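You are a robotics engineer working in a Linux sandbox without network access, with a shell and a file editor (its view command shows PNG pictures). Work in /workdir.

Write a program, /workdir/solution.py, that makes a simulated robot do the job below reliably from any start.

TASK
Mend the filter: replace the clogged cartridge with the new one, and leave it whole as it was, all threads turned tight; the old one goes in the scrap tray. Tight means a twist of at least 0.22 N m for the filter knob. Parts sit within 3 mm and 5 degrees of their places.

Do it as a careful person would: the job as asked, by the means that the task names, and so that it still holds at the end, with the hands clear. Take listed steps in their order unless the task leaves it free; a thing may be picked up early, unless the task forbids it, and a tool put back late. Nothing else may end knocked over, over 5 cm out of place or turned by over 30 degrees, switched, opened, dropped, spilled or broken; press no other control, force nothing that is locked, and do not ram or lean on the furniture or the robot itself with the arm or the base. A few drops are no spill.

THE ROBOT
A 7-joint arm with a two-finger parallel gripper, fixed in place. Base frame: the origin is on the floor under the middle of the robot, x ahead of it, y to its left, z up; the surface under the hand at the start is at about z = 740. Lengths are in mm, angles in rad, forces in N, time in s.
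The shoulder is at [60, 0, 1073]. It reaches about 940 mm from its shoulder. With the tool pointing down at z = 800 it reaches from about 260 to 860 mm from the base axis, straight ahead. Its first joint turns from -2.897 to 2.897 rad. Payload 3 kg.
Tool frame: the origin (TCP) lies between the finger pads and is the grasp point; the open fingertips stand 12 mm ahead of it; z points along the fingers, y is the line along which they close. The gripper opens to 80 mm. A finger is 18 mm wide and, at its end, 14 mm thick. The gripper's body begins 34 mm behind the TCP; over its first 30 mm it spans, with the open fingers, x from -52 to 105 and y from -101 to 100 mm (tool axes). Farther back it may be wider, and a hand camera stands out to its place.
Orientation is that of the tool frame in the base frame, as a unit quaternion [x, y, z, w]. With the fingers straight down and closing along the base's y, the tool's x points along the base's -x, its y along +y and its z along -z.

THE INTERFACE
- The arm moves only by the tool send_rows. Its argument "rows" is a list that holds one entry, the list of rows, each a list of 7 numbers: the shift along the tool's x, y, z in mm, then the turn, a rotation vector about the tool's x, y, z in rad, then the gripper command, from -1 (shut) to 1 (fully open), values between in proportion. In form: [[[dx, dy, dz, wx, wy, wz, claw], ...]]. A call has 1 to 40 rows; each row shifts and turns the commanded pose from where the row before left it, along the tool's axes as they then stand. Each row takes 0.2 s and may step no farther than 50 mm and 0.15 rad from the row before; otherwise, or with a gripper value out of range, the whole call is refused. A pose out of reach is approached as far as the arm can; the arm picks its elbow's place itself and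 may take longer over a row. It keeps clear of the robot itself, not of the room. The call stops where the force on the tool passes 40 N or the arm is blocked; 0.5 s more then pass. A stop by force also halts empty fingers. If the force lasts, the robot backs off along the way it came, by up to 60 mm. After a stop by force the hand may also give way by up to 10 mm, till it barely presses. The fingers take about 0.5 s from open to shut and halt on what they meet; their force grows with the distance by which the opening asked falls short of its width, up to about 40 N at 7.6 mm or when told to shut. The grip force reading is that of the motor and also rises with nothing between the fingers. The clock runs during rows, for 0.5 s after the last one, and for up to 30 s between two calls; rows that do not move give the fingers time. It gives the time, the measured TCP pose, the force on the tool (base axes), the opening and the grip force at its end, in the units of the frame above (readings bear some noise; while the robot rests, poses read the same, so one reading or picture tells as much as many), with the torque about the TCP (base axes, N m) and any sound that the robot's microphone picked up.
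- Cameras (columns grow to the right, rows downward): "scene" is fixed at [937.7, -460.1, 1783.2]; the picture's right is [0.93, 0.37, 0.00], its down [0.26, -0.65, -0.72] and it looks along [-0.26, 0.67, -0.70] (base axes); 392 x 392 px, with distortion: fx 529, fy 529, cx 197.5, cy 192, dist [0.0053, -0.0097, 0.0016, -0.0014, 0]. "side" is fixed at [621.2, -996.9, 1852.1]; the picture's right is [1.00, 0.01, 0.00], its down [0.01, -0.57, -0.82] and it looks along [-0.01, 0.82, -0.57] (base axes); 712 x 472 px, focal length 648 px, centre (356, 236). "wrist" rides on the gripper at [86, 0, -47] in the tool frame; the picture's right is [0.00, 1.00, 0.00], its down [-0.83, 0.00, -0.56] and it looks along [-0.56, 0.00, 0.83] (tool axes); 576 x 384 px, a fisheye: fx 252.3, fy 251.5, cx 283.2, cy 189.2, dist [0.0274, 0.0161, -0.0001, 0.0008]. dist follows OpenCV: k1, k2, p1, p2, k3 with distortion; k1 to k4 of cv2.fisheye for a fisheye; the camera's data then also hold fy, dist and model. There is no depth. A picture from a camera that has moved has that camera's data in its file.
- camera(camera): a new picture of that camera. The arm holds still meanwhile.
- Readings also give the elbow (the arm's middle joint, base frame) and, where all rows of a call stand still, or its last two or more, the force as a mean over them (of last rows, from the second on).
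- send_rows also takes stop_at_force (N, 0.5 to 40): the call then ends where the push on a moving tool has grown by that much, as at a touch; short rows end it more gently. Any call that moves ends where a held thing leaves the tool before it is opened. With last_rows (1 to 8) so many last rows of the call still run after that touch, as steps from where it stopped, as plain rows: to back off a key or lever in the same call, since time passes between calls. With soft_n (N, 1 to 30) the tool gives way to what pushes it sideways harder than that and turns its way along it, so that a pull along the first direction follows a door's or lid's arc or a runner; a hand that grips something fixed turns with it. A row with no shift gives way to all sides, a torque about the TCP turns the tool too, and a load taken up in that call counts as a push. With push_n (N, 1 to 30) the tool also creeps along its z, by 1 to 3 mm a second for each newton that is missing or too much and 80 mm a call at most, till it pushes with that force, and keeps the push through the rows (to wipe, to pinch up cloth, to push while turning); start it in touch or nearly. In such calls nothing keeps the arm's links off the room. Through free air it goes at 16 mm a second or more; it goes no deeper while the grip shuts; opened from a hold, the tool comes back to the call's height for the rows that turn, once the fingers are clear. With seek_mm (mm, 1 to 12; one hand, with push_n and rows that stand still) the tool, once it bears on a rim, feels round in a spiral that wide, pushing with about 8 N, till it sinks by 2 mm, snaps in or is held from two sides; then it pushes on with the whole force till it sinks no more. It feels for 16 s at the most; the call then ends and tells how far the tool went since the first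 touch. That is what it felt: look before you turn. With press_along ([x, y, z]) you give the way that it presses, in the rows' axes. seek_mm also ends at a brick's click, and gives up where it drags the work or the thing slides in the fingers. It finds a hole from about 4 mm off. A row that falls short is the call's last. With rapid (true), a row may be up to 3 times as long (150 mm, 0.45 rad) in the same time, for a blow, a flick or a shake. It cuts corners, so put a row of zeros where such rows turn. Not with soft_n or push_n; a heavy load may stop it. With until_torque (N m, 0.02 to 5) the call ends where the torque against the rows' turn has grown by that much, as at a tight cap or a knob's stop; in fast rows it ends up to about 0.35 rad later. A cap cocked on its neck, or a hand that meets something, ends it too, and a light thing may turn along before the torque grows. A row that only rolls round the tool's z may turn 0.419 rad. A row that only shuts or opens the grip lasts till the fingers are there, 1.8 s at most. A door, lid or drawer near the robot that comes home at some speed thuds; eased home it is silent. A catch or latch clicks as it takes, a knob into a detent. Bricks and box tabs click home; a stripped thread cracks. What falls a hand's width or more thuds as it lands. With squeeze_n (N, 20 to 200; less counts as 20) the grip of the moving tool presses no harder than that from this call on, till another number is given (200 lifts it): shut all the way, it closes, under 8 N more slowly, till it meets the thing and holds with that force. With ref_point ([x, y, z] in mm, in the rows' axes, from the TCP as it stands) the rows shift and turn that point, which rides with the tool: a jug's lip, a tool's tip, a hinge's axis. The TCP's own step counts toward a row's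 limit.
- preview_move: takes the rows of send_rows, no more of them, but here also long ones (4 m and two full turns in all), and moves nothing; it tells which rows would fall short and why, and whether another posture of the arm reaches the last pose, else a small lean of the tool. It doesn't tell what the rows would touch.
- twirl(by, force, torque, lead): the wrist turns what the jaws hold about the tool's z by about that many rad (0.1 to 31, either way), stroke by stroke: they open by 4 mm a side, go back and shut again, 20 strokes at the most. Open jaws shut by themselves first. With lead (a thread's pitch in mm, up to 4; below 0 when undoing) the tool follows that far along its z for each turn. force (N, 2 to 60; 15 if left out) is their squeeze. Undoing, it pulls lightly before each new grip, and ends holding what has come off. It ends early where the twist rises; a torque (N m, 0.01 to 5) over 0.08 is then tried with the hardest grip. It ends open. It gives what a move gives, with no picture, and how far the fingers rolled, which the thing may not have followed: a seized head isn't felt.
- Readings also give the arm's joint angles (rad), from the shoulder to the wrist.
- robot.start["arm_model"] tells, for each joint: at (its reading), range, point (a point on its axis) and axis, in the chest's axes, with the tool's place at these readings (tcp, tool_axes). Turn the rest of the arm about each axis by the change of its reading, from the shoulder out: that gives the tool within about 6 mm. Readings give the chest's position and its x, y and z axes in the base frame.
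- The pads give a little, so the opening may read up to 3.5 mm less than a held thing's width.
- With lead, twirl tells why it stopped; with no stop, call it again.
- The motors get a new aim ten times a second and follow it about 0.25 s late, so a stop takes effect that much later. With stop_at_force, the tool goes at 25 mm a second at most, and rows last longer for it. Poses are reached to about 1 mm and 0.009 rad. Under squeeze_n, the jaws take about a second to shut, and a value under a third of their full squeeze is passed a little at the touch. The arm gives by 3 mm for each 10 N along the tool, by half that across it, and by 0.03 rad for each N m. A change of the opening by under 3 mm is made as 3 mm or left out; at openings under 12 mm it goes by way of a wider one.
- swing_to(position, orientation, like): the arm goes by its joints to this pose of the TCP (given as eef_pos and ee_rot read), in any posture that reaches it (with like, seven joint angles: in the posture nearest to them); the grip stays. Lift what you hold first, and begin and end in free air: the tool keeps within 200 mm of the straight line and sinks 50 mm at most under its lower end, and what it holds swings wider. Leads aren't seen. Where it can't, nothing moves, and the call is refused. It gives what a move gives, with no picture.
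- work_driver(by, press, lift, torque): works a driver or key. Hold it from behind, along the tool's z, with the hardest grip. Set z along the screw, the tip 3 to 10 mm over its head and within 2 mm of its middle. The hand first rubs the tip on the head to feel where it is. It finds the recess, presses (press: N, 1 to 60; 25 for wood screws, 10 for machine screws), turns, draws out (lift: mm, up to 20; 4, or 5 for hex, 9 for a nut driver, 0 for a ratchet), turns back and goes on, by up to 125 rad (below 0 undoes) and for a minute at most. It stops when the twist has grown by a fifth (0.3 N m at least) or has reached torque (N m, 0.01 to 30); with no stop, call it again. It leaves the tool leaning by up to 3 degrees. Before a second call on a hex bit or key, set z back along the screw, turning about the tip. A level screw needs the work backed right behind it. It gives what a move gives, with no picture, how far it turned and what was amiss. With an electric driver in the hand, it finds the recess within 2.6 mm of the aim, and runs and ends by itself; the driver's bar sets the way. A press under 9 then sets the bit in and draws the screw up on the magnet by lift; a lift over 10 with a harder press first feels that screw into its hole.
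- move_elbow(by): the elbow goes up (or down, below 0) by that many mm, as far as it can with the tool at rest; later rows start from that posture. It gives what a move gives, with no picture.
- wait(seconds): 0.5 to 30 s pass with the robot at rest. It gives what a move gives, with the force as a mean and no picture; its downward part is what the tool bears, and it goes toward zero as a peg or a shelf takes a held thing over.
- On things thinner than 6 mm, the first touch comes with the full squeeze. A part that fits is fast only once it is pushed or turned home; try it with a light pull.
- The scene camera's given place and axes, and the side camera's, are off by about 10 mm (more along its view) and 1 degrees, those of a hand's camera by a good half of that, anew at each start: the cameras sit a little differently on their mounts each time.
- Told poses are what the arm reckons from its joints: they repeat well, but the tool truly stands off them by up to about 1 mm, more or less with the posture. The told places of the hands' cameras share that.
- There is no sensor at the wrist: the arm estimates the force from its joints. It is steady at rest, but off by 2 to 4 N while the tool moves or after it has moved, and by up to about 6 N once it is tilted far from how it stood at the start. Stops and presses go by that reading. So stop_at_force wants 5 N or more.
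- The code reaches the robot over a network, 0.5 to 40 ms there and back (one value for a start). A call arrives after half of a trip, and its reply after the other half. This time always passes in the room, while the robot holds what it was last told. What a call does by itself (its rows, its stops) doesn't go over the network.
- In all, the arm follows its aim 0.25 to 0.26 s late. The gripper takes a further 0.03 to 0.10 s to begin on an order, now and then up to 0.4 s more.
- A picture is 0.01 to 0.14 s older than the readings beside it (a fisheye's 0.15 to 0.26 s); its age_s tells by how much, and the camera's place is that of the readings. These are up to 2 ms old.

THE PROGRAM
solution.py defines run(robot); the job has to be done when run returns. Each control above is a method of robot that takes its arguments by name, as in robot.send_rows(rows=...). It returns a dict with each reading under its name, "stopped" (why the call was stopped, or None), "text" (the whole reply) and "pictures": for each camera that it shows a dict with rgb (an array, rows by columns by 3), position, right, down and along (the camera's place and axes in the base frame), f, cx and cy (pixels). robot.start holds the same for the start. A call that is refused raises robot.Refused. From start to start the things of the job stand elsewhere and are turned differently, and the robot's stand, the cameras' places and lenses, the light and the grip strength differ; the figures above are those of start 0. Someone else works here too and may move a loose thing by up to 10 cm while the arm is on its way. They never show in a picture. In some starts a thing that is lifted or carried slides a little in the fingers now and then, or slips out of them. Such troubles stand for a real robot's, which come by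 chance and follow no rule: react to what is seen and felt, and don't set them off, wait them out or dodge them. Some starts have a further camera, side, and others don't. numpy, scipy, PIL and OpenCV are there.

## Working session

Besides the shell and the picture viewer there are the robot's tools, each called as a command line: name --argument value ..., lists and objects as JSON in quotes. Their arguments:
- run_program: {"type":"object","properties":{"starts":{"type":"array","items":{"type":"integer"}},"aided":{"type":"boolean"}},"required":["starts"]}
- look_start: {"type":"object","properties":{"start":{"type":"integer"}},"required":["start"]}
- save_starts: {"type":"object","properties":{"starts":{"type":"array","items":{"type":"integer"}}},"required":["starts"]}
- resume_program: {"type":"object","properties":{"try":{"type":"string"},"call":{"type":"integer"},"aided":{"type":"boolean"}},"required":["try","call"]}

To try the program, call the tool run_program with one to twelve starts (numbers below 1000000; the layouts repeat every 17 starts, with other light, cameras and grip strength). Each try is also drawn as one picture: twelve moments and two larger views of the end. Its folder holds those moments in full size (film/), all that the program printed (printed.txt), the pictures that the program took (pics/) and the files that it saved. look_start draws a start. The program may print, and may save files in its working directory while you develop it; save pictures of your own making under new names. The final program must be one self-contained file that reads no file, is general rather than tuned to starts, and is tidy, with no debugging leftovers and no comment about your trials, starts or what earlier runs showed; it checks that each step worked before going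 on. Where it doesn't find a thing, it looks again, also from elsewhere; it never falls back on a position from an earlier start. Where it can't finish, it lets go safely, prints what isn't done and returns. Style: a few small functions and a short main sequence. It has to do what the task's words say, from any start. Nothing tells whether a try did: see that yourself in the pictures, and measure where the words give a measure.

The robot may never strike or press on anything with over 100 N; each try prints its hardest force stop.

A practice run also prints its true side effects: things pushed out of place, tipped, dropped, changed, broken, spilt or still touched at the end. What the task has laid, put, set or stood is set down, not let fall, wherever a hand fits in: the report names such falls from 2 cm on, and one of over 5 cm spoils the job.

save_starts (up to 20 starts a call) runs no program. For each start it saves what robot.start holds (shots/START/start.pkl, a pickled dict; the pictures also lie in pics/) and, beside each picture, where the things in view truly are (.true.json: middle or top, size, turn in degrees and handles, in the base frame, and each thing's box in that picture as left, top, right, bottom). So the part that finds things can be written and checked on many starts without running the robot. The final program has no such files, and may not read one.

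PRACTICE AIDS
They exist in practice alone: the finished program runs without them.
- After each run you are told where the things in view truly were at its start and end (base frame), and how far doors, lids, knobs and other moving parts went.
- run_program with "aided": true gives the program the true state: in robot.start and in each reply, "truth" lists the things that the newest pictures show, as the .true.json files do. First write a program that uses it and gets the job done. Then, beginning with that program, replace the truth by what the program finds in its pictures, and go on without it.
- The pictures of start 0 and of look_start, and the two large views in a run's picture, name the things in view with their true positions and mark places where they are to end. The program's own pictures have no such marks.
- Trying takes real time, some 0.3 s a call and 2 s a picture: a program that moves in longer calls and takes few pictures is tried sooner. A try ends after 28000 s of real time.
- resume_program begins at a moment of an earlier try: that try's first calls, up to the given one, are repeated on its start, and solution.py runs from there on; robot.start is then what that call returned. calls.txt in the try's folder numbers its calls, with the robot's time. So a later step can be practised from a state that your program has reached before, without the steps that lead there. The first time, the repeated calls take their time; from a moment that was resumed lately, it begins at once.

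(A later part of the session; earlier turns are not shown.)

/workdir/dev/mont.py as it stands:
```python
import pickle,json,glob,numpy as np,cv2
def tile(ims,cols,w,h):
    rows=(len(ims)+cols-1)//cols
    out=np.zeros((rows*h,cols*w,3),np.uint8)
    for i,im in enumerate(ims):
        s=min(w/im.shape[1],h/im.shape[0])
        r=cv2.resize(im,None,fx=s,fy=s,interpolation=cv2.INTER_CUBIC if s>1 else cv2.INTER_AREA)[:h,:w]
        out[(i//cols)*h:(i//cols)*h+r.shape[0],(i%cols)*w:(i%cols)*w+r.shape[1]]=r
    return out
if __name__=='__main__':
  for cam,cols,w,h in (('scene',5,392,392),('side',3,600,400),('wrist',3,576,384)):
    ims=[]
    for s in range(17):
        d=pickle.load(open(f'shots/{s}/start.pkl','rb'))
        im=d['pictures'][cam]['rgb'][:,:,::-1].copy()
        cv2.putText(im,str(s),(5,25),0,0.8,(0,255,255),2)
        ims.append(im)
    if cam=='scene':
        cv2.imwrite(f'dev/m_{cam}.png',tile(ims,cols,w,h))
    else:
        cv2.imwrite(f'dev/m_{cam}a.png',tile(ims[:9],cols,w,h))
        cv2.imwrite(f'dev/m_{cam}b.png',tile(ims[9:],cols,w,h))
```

```bash
cd /workdir; cat dev/p1_head.py; cat dev/p2_vision.py
```

```text
"""Replace the clogged cartridge of the water filter.

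The knob is unscrewed and parked, the housing is parked, the old cartridge goes in the scrap
tray, the new one goes on the rod, and housing and knob go back on. Every part is found afresh
with the wrist camera, which is first calibrated on the filter's lid. Lengths are in mm.
"""
from dataclasses import dataclass

import cv2
import numpy as np
from scipy import ndimage
from scipy.optimize import least_squares
from scipy.spatial.transform import Rotation

UP = np.array([0.0, 0.0, 1.0])
SHOULDER = np.array([60.0, 0.0, 1073.0])
TABLE = 740.0
SEAT = TABLE + 24          # floor of the filter base, under housing and cartridge
RING_TOP = TABLE + 33      # blue ring around that floor
LID_TOP = TABLE + 132      # top of the seated housing
ROD_TOP = TABLE + 146
TRAY_FLOOR = TABLE + 4
TRAY_RIM = TABLE + 25
TRAVEL = TABLE + 268       # hand height at which a held part clears everything on the table
PITCH = 1.0                # of the knob's thread
TIGHT = 0.38               # N m, a safe margin over the 0.22 asked for
SQUEEZE = 35               # N, for carrying
EDGE_BIAS = 0.45           # px by which blur moves the outline of a dark part inward


class Trouble(Exception):
    """A step went wrong in a way that another attempt may mend."""


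class GiveUp(Exception):
    """The job cannot go on."""


# ---------------------------------------------------------------- geometry

def heading(angle):
    return np.array([np.cos(angle), np.sin(angle), 0.0])


def azimuth(point):
    return np.arctan2(point[1] - SHOULDER[1], point[0] - SHOULDER[0])


def at(point, z):
    return np.array([point[0], point[1], z], float)


def apart(a, b):
    return np.hypot(a[..., 0] - b[..., 0], a[..., 1] - b[..., 1])


def arc(radius, z, first=-165, last=165, count=12):
    angle = np.radians(np.linspace(first, last, count))
    return np.stack([radius * np.cos(angle), radius * np.sin(angle), np.full(count, z)], -1)


def grid(centre, half, step):
    steps = np.arange(-half, half + step / 2, step)
    x, y = np.meshgrid(steps, steps, indexing="ij")
    return centre + np.stack([x, y, 0 * x], -1)


def ramp(value, low, high):
    return np.clip((value - low) / (high - low), 0, 1)


def tool_axes(yaw, tilt=0.0):
    """Fingers down and closing across the heading yaw, their tips swung toward it by tilt."""
    return Rotation.from_euler("ZY", [yaw, np.pi - tilt]).as_matrix()


def lean_axes(pose):
    """Axes of a part whose pose is (x, y, z of its top's middle, lean about x, lean about y)."""
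    return Rotation.from_rotvec([pose[3], pose[4], 0.0]).as_matrix()


# ---------------------------------------------------------------- the parts

@dataclass
class Shape:
    """A round part as cameras see it, measured from the middle of its top."""
    profile: list              # (radius, z) of the coloured rim whose outline is fitted
    marks: list                # (colour, present, points), with x toward the camera
    colour: str = "blue"


LID_PROFILE = [(27, 0), (29, -2), (29, -8)]
CAP_PROFILE = [(21.7, 0), (22, -0.3), (22, -7.7)]
CAP_MARKS = [("blue", True, np.r_[arc(14.5, 0), arc(19.5, 0)]),
             ("blue", False, arc(27, -2, 60, 300)),
             ("dark", True, arc(4, 0) + [3, 0, 0])]
KNOBBED_MARKS = [("blue", True, arc(25.5, -0.5, -100, 100)),
                 ("blue", False, np.r_[arc(35, -3, 60, 120, 6), arc(35, -3, 240, 300, 6),
                                       arc(33, -12, -50, 50, 6)]),
                 ("blue", False, arc(12, 20))]

KNOBBED_LID = Shape(LID_PROFILE, KNOBBED_MARKS)
WHOLE_FILTER = Shape(LID_PROFILE, KNOBBED_MARKS + [
    ("dark", True, arc(12, 17)),
    ("blue", True, arc(34, RING_TOP - LID_TOP - 2, -50, 50)),
    ("blue", False, arc(49, SEAT - LID_TOP, -80, 80))])
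LID = Shape(LID_PROFILE, [("blue", True, np.r_[arc(16, 0), arc(26, 0)]),
                          ("blue", False, np.r_[arc(34, -2, 60, 300), arc(33, -12, -50, 50, 6)])])
OLD_CAP = Shape(CAP_PROFILE, CAP_MARKS + [("brown", True, arc(21, -35, -45, 45))])
NEW_CAP = Shape(CAP_PROFILE, CAP_MARKS + [("brown", False, arc(21, -35, -45, 45)),
                                          ("blue", False, arc(21, -35, -45, 45))])
RING = Shape([(36, 0), (36, -7.5)], [("blue", True, arc(33.5, 0, -110, 110)),
                                     ("blue", False, arc(43, -8, -110, 110)),
                                     ("blue", False, arc(25, -9, -25, 25) * [0.7, 1, 1])])
KNOB = Shape([(17.6, -3), (17.6, -16)], [("dark", True, np.r_[arc(8, 0), arc(15, -3)]),
                                         ("blue", False, arc(12, 0)),
                                         ("dark", False, np.r_[arc(25, -3, 60, 300),
                                                               arc(26, -16, -60, 60, 6)])], "dark")


@dataclass
class Part:
    """A part to be handled, and where its top was last seen."""
    name: str
    shape: Shape
    width: float
    height: float
    grip_depth: float          # of the grasp point under its top
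    home: float                # height of its top when it sits on the filter
    top: np.ndarray = None


# ---------------------------------------------------------------- seeing

class View:
    """One picture with its camera's geometry and its colour maps."""

    def __init__(self, picture, mount=np.zeros(6)):
        self.focal = np.array([picture["f"], picture.get("fy", picture["f"])])
        self.centre = np.array([picture["cx"], picture["cy"]])
        self.dist = np.array(picture.get("dist", np.zeros(5)), float)
        self.fisheye = picture.get("model") == "fisheye"
        axes = np.array([picture["right"], picture["down"], picture["along"]], float).T
        self.told = np.array(picture["position"], float), Rotation.from_matrix(axes).as_matrix()
        self.remount(mount)
        raw = np.asarray(picture["rgb"], np.float32)
        self.rgb = cv2.GaussianBlur(raw, (0, 0), 0.7)
        red, green, blue = np.moveaxis(self.rgb, -1, 0)
        value = self.rgb.max(-1)
        rows, columns = value.shape
        bright = np.percentile(value[: rows * 2 // 3, columns // 5: -columns // 5], 60)
        self.contrast = {"blue": raw[..., 2] - raw[..., 0], "dark": -raw.max(-1)}
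        self.colour = {"blue": ramp((blue - red) / (blue + red + 20), 0.04, 0.17),
                       "dark": ramp(value / bright, 0.62, 0.42),
                       "brown": ramp((red - green) / (red + green + 8), 0.11, 0.2),
                       "red": ramp((red - green) / (red + green + 20), 0.27, 0.35)
                       * ramp(blue / (green + 1), 0.45, 0.6)}

    def remount(self, mount):
        """Correct the told camera pose by a shift and a turn in the camera's own axes."""
        self.pos = self.told[0] + self.told[1] @ mount[:3]
        self.axes = self.told[1] @ Rotation.from_rotvec(mount[3:]).as_matrix()

    def project(self, points):
        x, y, z = np.moveaxis((points - self.pos) @ self.axes, -1, 0)
        k = self.dist
        if self.fisheye:
            radius = np.hypot(x, y) + 1e-9
            angle = np.arctan2(radius, z)
            q = angle ** 2
            gain = angle * (1 + q * (k[0] + q * (k[1] + q * (k[2] + q * k[3])))) / radius
            u, v = x * gain, y * gain
        else:
            x, y = np.clip(np.array([x, y]) / np.maximum(z, 1e-3), -1.5, 1.5)
            q = x * x + y * y
            gain = 1 + q * (k[0] + q * (k[1] + q * k[4]))
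            u = x * gain + 2 * k[2] * x * y + k[3] * (q + 2 * x * x)
            v = y * gain + 2 * k[3] * x * y + k[2] * (q + 2 * y * y)
        return np.stack([u, v], -1) * self.focal + self.centre

    def read(self, image, points, outside=0.0):
        return sample(image, self.project(points), outside)


def sample(image, pixels, outside):
    return ndimage.map_coordinates(image, [pixels[..., 1], pixels[..., 0]], order=1, cval=outside)


def mark_scores(view, shape, tops):
    """How well the picture's colours agree with the shape standing at each of these places."""
    toward = view.pos - tops
    turn = np.exp(1j * np.arctan2(toward[:, 1], toward[:, 0]))[:, None]
    scores = np.ones(len(tops))
    for colour, present, points in shape.marks:
        flat = turn * (points[:, 0] + 1j * points[:, 1])
        spots = tops[:, None] + np.stack([flat.real, flat.imag, 0 * flat.real + points[:, 2]], -1)
        share = view.read(view.colour[colour], spots).mean(1)
        scores *= share if present else 1 - share
    return scores


def spot(view, shape, centre, half, least=0.25):
    """Rough places of the shape's top in the level square around centre, as (score, place)."""
    tops = grid(centre, half, 2.0 if half < 300 else 4.0).reshape(-1, 3)
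    size = int(2 * shape.profile[-1][0] * view.focal[0] / max(view.pos[2] - centre[2], 40)) + 3
    nearby = cv2.dilate(view.colour[shape.colour], np.ones((size, size), np.uint8))
    tops = tops[view.read(nearby, tops) > 0.6]
    scores = mark_scores(view, shape, tops)
    found = []
    while len(found) < 4 and len(scores) and scores.max() > least:
        best = tops[scores.argmax()]
        found.append((scores.max(), best))
        scores[apart(tops, best) < 25] = 0
    return found


def outline(profile, eye, count=72):
    """The points of a turned profile that form its outline as seen from eye."""
    angle = np.arange(count) * 2 * np.pi / count
    corners = np.array([(0, profile[0][1]), *profile, (0, profile[-1][1])], float)
    radius, z = corners[:-1, :1], corners[:-1, 1:]
    out, rise = np.diff(corners, axis=0).T[:, :, None]
    across = eye[0] * np.cos(angle) + eye[1] * np.sin(angle)
    facing = out * (eye[2] - z) - rise * (across - radius) > 0
    corner, turn = np.nonzero(facing[:-1] != facing[1:])
    radius, z = corners[corner + 1].T
    return np.stack([radius * np.cos(angle[turn]), radius * np.sin(angle[turn]), z], -1)


def behind(points, eye, radius, low, high):
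    """Which points a cylinder on the z axis hides from eye."""
    heights = np.linspace(low, high, 12)[:, None]
    along = np.clip((heights - points[:, 2]) / (eye[2] - points[:, 2]), 0, 1)
    passes = points + along[..., None] * (eye - points)
    return ((apart(passes, UP) < radius) & (along > 0)).any(0)


def trace(view, shape, pose, reach, cover=None):
    """Edges within reach px of the shape's outline: its points, the edges, their normals, and
    the number of points that were tried. cover is a cylinder that hides part of the outline."""
    axes = lean_axes(pose)
    eye = (view.pos - pose[:3]) @ axes
    points = outline(shape.profile, eye)
    if cover:
        points = points[~behind(points, eye, *cover)]
    pixels = view.project(points @ axes.T + pose[:3])
    along = view.project((points + np.cross(UP, points) / 200) @ axes.T + pose[:3]) - pixels
    along /= np.linalg.norm(along, axis=1, keepdims=True) + 1e-9
    middle = view.project(pose[:3] + axes[:, 2] * np.mean(shape.profile, 0)[1])
    normals = along[:, ::-1] * [1, -1]
    normals *= np.sign(((pixels - middle) * normals).sum(1, keepdims=True))
    offsets = np.arange(-reach - 3, reach + 3.1, 0.25)
    lines = pixels[:, None] + offsets[:, None] * normals[:, None]
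    values = np.mean([sample(view.contrast[shape.colour], lines + side * along[:, None], np.nan)
                      for side in (-1.5, 0, 1.5)], 0)
    drop = -4 * ndimage.gaussian_filter1d(np.nan_to_num(values), 4, order=1)[:, 12:-12]
    peak = drop.argmax(1).clip(1, drop.shape[1] - 2)
    before, best, after = (drop[np.arange(len(peak)), peak + k] for k in (-1, 0, 1))
    good = np.isfinite(values).all(1) & (best > 3.5) & (best >= np.maximum(before, after))
    shift = offsets[12 + peak] + (before - after) / np.minimum(before - 2 * best + after, -1e-6) / 8
    edges = pixels + (shift + EDGE_BIAS)[:, None] * normals
    return points[good], edges[good], normals[good], len(points)


def misfit(view, pose, traced):
    points, edges, normals, _ = traced
    return ((view.project(points @ lean_axes(pose).T + pose[:3]) - edges) * normals).sum(1)


def fit(view, shape, pose, slack, cover=None, reaches=(7, 4, 2.5)):
    """Refine a pose on the picture's edges; slack is how far each of its numbers may be off.
    Gives the pose and the share of the outline that then lies on an edge."""
    pose, slack = np.r_[pose, 0, 0][:5], np.array(slack, float)
    moves = np.zeros(5)
    for reach in reaches:
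        traced = trace(view, shape, pose + moves * slack, reach, cover)
        moves = least_squares(
            lambda m: np.r_[misfit(view, pose + m * slack, traced), 0.5 * m], moves,
            loss="soft_l1" if reach > 5 else "cauchy", f_scale=reach / 5).x
    pose = pose + moves * slack
    tolerance = 1.0 if shape is not KNOB else 1.8 * view.focal[0] / np.linalg.norm(view.pos - pose[:3])
    return pose, (np.abs(misfit(view, pose, traced)) < tolerance).sum() / max(traced[3], 12)


def measure(view, shape, centre, half, cover=None, least=0.6):
    """The middle of the shape's top near centre and at its height, or None."""
    for _, rough in spot(view, shape, centre, half):
        pose, share = fit(view, shape, rough, (5, 5, 1, 0, 0), cover)
        if share >= least:
            return at(fit(view, shape, at(pose, centre[2]), (5, 5, 0, 0, 0), cover)[0], centre[2])
    return None


def calibrate(views, lids, cover):
    """The wrist camera's true mount and the lid's place, from its rough places in the views."""
    pixels = [view.project(lid) for view, lid in zip(views, lids)]

    def solve(errors, start, scale):
        def total(x):
            for view in views:
                view.remount(x[:6])
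            return np.concatenate([*errors(np.r_[x[6:], LID_TOP, 0, 0]), x[:3] / 15, x[3:6] / 0.03])
        x = least_squares(total, start, loss="soft_l1", f_scale=scale, x_scale="jac").x
        total(x)
        return x

    x = solve(lambda pose: [view.project(pose[:3]) - pixel for view, pixel in zip(views, pixels)],
              np.r_[np.zeros(6), np.median(lids, 0)[:2]], 1.0)
    for reach in (7, 4, 3, 2.5):
        traces = [trace(view, LID, np.r_[x[6:], LID_TOP, 0, 0], reach, cover) for view in views]
        x = solve(lambda pose: [misfit(v, pose, t) for v, t in zip(views, traces)], x, reach / 10)
    pose = np.r_[x[6:], LID_TOP, 0, 0]
    near = sum((np.abs(misfit(v, pose, t)) < 1.3).sum() for v, t in zip(views, traces))
    return x[:6], pose[:3], near / sum(t[3] for t in traces)


def spot_tray(view, centre, half):
    """The middle of the red tray in the square around centre, or None."""
    cells = grid(at(centre, TRAY_RIM - 3), half, 3.0)
    red = (view.read(view.colour["red"], cells) > 0.5).astype(np.uint8)
    red = cv2.morphologyEx(red, cv2.MORPH_OPEN, np.ones((2, 2), np.uint8))
    best, least = None, np.inf
    for contour in cv2.findContours(red, cv2.RETR_EXTERNAL, cv2.CHAIN_APPROX_SIMPLE)[0]:
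        (column, row), sides, _ = cv2.minAreaRect(contour)
        off = np.abs(3.0 * np.sort(sides) - [112, 142]).max()
        if off < min(least, 28) and cv2.contourArea(contour) > 0.5 * np.prod(sides):
            best, least = cells[0, 0] + [3.0 * row, 3.0 * column, 0], off
    return best


class TableMap:
    """The bare table around the filter and the line where the boards behind it begin."""
    STEP = 4.0

    def __init__(self, view, axis):
        self.cells = grid(at(axis, TABLE), 440, self.STEP)
        rgb = np.stack([view.read(view.rgb[..., k], self.cells) for k in range(3)], -1)
        rgb = cv2.GaussianBlur(rgb, (0, 0), 0.8)
        total = rgb.sum(-1) + 1
        tint = rgb / total[..., None]
        around = (np.abs(apart(self.cells, axis) - 130) < 50) & (total > 60)
        self.tint = np.median(tint[around], 0)
        rough = ndimage.gaussian_gradient_magnitude(np.log(total), 0.8) / self.STEP
        bare = (np.abs(tint - self.tint).sum(-1) < 0.035) & (rough < 0.016) & (total > 60)
        bare = ndimage.binary_opening(ndimage.binary_closing(bare), iterations=2)
        labels, _ = ndimage.label(bare)
        sizes = np.bincount(labels[around], minlength=2)
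        sizes[0] = 0
        bare = np.isin(labels, np.nonzero(sizes > 0.1 * sizes.max())[0])
        self.room = ndimage.distance_transform_edt(bare) * self.STEP
        offsets = self.cells[bare] - at(axis, TABLE)
        normals = np.array([heading(a) for a in azimuth(axis) + np.radians(np.arange(-80, 81, 2))])
        depths = np.percentile(offsets @ normals.T, 99.5, axis=0)
        self.behind = normals[depths.argmin()]
        self.wall = axis @ self.behind + depths.min() + 8
```

```bash
cd /workdir; cat dev/arm2.py; cat dev/t1.py; cat dev/show.py; cat solution.py; ls runs | tail -30
```

```text
import numpy as np, cv2, pickle
from scipy.spatial.transform import Rotation
UP=np.array([0,0,1.]); SHOULDER=np.array([60.,0,1073])
def heading(a): return np.array([np.cos(a),np.sin(a),0.])
def azimuth(p): return np.arctan2(p[1]-SHOULDER[1],p[0]-SHOULDER[0])
def at(p,z): return np.array([p[0],p[1],z],float)
def tool_axes(yaw,tilt=0.): return Rotation.from_euler('ZY',[yaw,np.pi-tilt]).as_matrix()
class Arm:
    def __init__(s,robot):
        s.robot=robot; s.claw=1.; s.read(robot.start)
    def read(s,r):
        s.last=r; s.pos=np.array(r['eef_pos'],float); s.axes=Rotation.from_quat(r['ee_rot']).as_matrix()
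        yaw=np.arctan2(-s.axes[0,1],s.axes[1,1]); near=azimuth(s.pos)-r['joint angles'][6]
        s.yaw=yaw+2*np.pi*np.round((near-yaw)/(2*np.pi)); s.tilt=np.arctan2(s.axes[:,2]@heading(yaw),-s.axes[2,2]); s.gap=r['finger_gap']
        return r
    def rows_to(s,pos,yaw,tilt,step):
        n=int(np.ceil(max(np.linalg.norm(pos-s.pos)/step,np.hypot(yaw-s.yaw,tilt-s.tilt)/0.12,1)))
        rows=[];A=s.axes
        for k in np.arange(1,n+1)/n:
            B=tool_axes(s.yaw+k*(yaw-s.yaw),s.tilt+k*(tilt-s.tilt))
            rows.append([*(A.T@(pos-s.pos)/n),*Rotation.from_matrix(A.T@B).as_rotvec(),s.claw]); A=B
        return np.array(rows).tolist()
    def send(s,rows,**kw):
        for i in range(0,len(rows),40):
            s.read(s.robot.send_rows(rows=[rows[i:i+40]],**kw))
            if s.last['stopped']: break
        return s.last
    def move(s,pos,yaw=None,tilt=0.,step=35.,still=1,**kw):
        yaw=s.yaw if yaw is None else yaw
        s.send(s.rows_to(pos,yaw,tilt,step)+[[0]*6+[s.claw]]*still,**kw)
        e=np.linalg.norm(s.pos-pos)
        if e>4 and not kw: print('SHORT',pos.round(),yaw,tilt,s.pos,s.last['stopped'])
    def grip(s,claw,n=2,**kw):
        s.claw=claw; return s.send([[0]*6+[claw]]*n,**kw)
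    def log(s,tag):
        r=s.last; print(tag,r['t'],r['eef_pos'],'F',r['wrist_force'],'Tz',r['wrist_torque'][2],'gap',r['finger_gap'],r['finger_force'],(r['stopped'] or '')[:60],[l for l in r['text'].split('\n') if 'sound' in l or 'heard' in l] or '')
    def pic(s,name,cam='wrist'):
        r=s.robot.camera(camera=cam)
        pickle.dump(dict(pic=r['pictures'][cam],truth=r.get('truth'),p=s.pos,R=s.axes,gap=s.gap),open(name+'.pkl','wb'))
        s.see(r)
        return r['pictures'][cam]
    T={}
    def see(s,r):
        for t in r.get('truth') or []:
            if 'centre' in t: s.T[t['name']]=t
    def true(s,n): return np.array(s.T[n]['centre'])
    def tl(s,*ns): print('     TRUE',[(n,s.T[n]['centre'],s.T[n]['yaw'],s.T[n]['tilt']) for n in ns])
import pickle,glob,json,time,sys
exec(open('/workdir/dev/p1_head.py').read()+open('/workdir/dev/p2_vision.py').read())
sys.path.insert(0,'/workdir/dev'); from mont import tile
np.set_printoptions(precision=1,suppress=True,linewidth=200)
def truth(s):
    T={}
    for f in glob.glob(f'/workdir/shots/{s}/pics/*.true.json'):
        for t in json.load(open(f))['things']: T[t['name']]=np.array(t.get('centre',t.get('top')))
    return T
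def ld(f,m=np.zeros(6)):
    d=pickle.load(open(f,'rb')); v=View(d['pic'],m); v.d=d; v.T={t['name']:np.array(t['centre']) for t in d['truth'] or [] if 'centre' in t}; return v
if __name__=='__main__':
  for s in range(17):
    d=pickle.load(open(f'shots/{s}/start.pkl','rb')); T=truth(s); t=time.time(); o=''
    for cam,p in d['pictures'].items():
        v=View(p)
        f=spot(v,WHOLE_FILTER,at(SHOULDER,LID_TOP),950,0.08); o+=' |%s F:'%cam[:2]+','.join('%.2f/%d'%(sc,apart(x,T['filter knob'])) for sc,x in f)
        f=spot(v,NEW_CAP,at(SHOULDER,838),1000,0.15); o+=' C:'+','.join('%.2f/%d'%(sc,apart(x,T['cartridge'])) for sc,x in f)
        x=spot_tray(v,T['filter knob'],500); o+=' T:'+('-' if x is None else '%d'%apart(x,T['scrap tray']) if 'scrap tray' in T else '?')
    print(s,o,'%.1fs'%(time.time()-t))
import sys,pickle,cv2,numpy as np
sys.path.insert(0,'/workdir/dev')
from mont import tile
ims=[]
cols=int(sys.argv[1]); sc=float(sys.argv[2])
for f in sys.argv[3:]:
    im=pickle.load(open(f,'rb'))['pic']['rgb'][:,:,::-1].copy() if f.endswith('pkl') else cv2.imread(f)
    cv2.putText(im,f.split('/')[-1],(3,14),0,0.45,(0,255,255),1)
    ims.append(im)
cv2.imwrite('/workdir/dev/v.png',tile(ims,cols,int(576*sc),int(384*sc)))
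import numpy as np, cv2, pickle
from scipy.spatial.transform import Rotation
UP=np.array([0,0,1.]); SHOULDER=np.array([60.,0,1073])
def heading(a): return np.array([np.cos(a),np.sin(a),0.])
def azimuth(p): return np.arctan2(p[1]-SHOULDER[1],p[0]-SHOULDER[0])
def at(p,z): return np.array([p[0],p[1],z],float)
def tool_axes(yaw,tilt=0.): return Rotation.from_euler('ZY',[yaw,np.pi-tilt]).as_matrix()
class Arm:
    def __init__(s,robot):
        s.robot=robot; s.claw=1.; s.read(robot.start)
    def read(s,r):
        s.last=r; s.pos=np.array(r['eef_pos'],float); s.axes=Rotation.from_quat(r['ee_rot']).as_matrix()
        yaw=np.arctan2(-s.axes[0,1],s.axes[1,1]); near=azimuth(s.pos)-r['joint angles'][6]
        s.yaw=yaw+2*np.pi*np.round((near-yaw)/(2*np.pi)); s.tilt=np.arctan2(s.axes[:,2]@heading(yaw),-s.axes[2,2]); s.gap=r['finger_gap']
        return r
    def rows_to(s,pos,yaw,tilt,step):
        n=int(np.ceil(max(np.linalg.norm(pos-s.pos)/step,np.hypot(yaw-s.yaw,tilt-s.tilt)/0.12,1)))
        rows=[];A=s.axes
        for k in np.arange(1,n+1)/n:
            B=tool_axes(s.yaw+k*(yaw-s.yaw),s.tilt+k*(tilt-s.tilt))
            rows.append([*(A.T@(pos-s.pos)/n),*Rotation.from_matrix(A.T@B).as_rotvec(),s.claw]); A=B
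        return np.array(rows).tolist()
    def send(s,rows,**kw):
        for i in range(0,len(rows),40):
            s.read(s.robot.send_rows(rows=[rows[i:i+40]],**kw))
            if s.last['stopped']: break
        return s.last
    def move(s,pos,yaw=None,tilt=0.,step=35.,still=1,**kw):
        yaw=s.yaw if yaw is None else yaw
        s.send(s.rows_to(pos,yaw,tilt,step)+[[0]*6+[s.claw]]*still,**kw)
        e=np.linalg.norm(s.pos-pos)
        if e>4 and not kw: print('SHORT',pos.round(),yaw,tilt,s.pos,s.last['stopped'])
    def grip(s,claw,n=2,**kw):
        s.claw=claw; return s.send([[0]*6+[claw]]*n,**kw)
    def log(s,tag):
        r=s.last; print(tag,r['t'],r['eef_pos'],'F',r['wrist_force'],'Tz',r['wrist_torque'][2],'gap',r['finger_gap'],r['finger_force'],(r['stopped'] or '')[:60],[l for l in r['text'].split('\n') if 'sound' in l or 'heard' in l] or '')
    def pic(s,name,cam='wrist'):
        r=s.robot.camera(camera=cam)
        pickle.dump(dict(pic=r['pictures'][cam],truth=r.get('truth'),p=s.pos,R=s.axes,gap=s.gap),open(name+'.pkl','wb'))
        s.see(r)
        return r['pictures'][cam]
    T={}
    def see(s,r):
        for t in r.get('truth') or []:
            if 'centre' in t: s.T[t['name']]=t
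    def true(s,n): return np.array(s.T[n]['centre'])
    def tl(s,*ns): print('     TRUE',[(n,s.T[n]['centre'],s.T[n]['yaw'],s.T[n]['tilt']) for n in ns])
def run(robot):
    a=Arm(robot); a.see(robot.start)
    F=a.true('filter knob'); az=azimuth(F); u=heading(az); v=heading(az+np.pi/2)
    a.move(at(a.pos,1130)); a.move(at(F-u*110,1120),az); a.pic('s0')
    F=a.true('filter knob')
    views=[(0,0,1000,0),(0,0,955,0),(0,0,920,0),(35,0,945,0),(-60,0,930,0),(0,60,940,0),(0,-60,940,0),(0,0,940,1.57),(0,0,940,3.14),(0,0,940,-1.4),(0,0,980,0)]
    for i,(du,dv,z,dy) in enumerate(views):
        a.move(at(F+u*du+v*dv,z),az+dy,still=2); a.pic('f%d'%i)
    # full mechanical sequence
    a.claw=0.4; a.move(at(F,930),az); a.move(at(F,888),step=15); a.pic('k0')
    for i in range(4):
        a.read(robot.twirl(by=-25,force=30,lead=-1.0)); a.log('tw')
        if a.last['stopped']: break
    a.grip(-1,squeeze_n=30); a.pic('k1')
    a.move(at(a.pos,945),step=15); a.log('lifted'); a.move(at(F,945),az); a.pic('k2'); a.tl('filter knob')
    edge=heading(np.radians(a.T['clear filter housing']['yaw'])); out=np.cross(edge,UP)
    C=a.true('cartridge'); T=a.true('scrap tray')
    cands=[F+out*d+edge*e for d in (130,160,190) for e in (-120,-60,0,60,120)]
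    clear=lambda p,o:min(np.linalg.norm((p-q)[:2])-r for q,r in o)
    obs=[(F,62),(C,25),(T,90)]
    H=max(cands,key=lambda p:clear(p,obs)); obs.append((H,30)); K=max(cands,key=lambda p:clear(p,obs))
    a.move(at(K,945),azimuth(K)); a.log('carried'); a.pic('k3'); a.move(at(K,775),still=0); a.move(at(K,745),step=3,stop_at_force=6); a.log('touch'); a.grip(0.5); a.move(at(K,830)); a.pic('k4'); a.tl('filter knob')
    a.claw=1; a.move(at(K,960)); a.move(at(F,945),az); a.pic('h0'); F=a.true('clear filter housing')
    a.move(at(F,866),step=15); a.pic('h1'); a.grip(-1,squeeze_n=30); a.log('grip'); a.pic('h2')
    a.move(at(F,1000),step=10); a.log('lifted'); a.pic('h3'); a.tl('clear filter housing')
    a.move(at(H,1000),azimuth(H)); a.log('carried'); a.pic('h4'); a.move(at(H,860)); a.pic('h5'); a.tl('clear filter housing'); a.move(at(H,830),step=3,stop_at_force=6); a.log('touch'); a.grip(1); a.move(at(H,920)); a.pic('h6'); a.tl('clear filter housing')
    a.move(at(H,960)); a.move(at(F,945),az); a.pic('c0'); F=a.true('clogged cartridge')
    a.move(at(F,860),step=15); a.pic('c1'); a.grip(-1,squeeze_n=30); a.log('grip'); a.pic('c2')
    a.move(at(F,1000),step=10); a.log('lifted'); a.pic('c3'); a.tl('clogged cartridge')
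    T=a.true('scrap tray'); a.move(at(T,1000),azimuth(T)); a.log('carried'); a.pic('c4'); T=a.true('scrap tray'); a.move(at(T,860)); a.pic('c5'); a.tl('clogged cartridge'); a.move(at(T,830),step=3,stop_at_force=6); a.log('touch'); a.grip(1); a.move(at(T,920)); a.pic('c6'); a.tl('clogged cartridge')
    a.move(at(T,960)); a.move(at(F,960),az); a.pic('b0'); a.move(at(F,915),az); a.pic('b1')
    C=a.true('cartridge'); d=np.linalg.norm((C-SHOULDER)[:2]); cu=heading(azimuth(C))
    a.move(at(F,960)); a.move(at(C-cu*max(0,d-770),930),azimuth(C)); a.pic('n0'); a.tl('cartridge')
002_start0
003_start0
004_start0
005_start0
006_start0
007_start0
008_start0
009_start1
009_start11
009_start2
009_start4
009_start7
009_start8
```

View /workdir/start0/pics/000_scene.png

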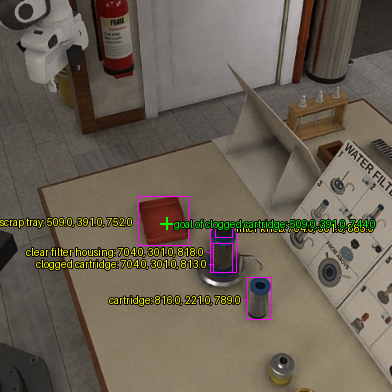

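```bash
cd /workdir; R=runs/009_start1; python dev/show.py 4 0.8 $R/s0.pkl $R/f1.pkl $R/k0.pkl $R/k2.pkl $R/k3.pkl $R/k4.pkl $R/h0.pkl $R/h2.pkl $R/h3.pkl $R/h6.pkl $R/c0.pkl $R/c3.pkl $R/c4.pkl $R/c6.pkl $R/b0.pkl $R/n0.pkl; nproc
```

```text
2
```

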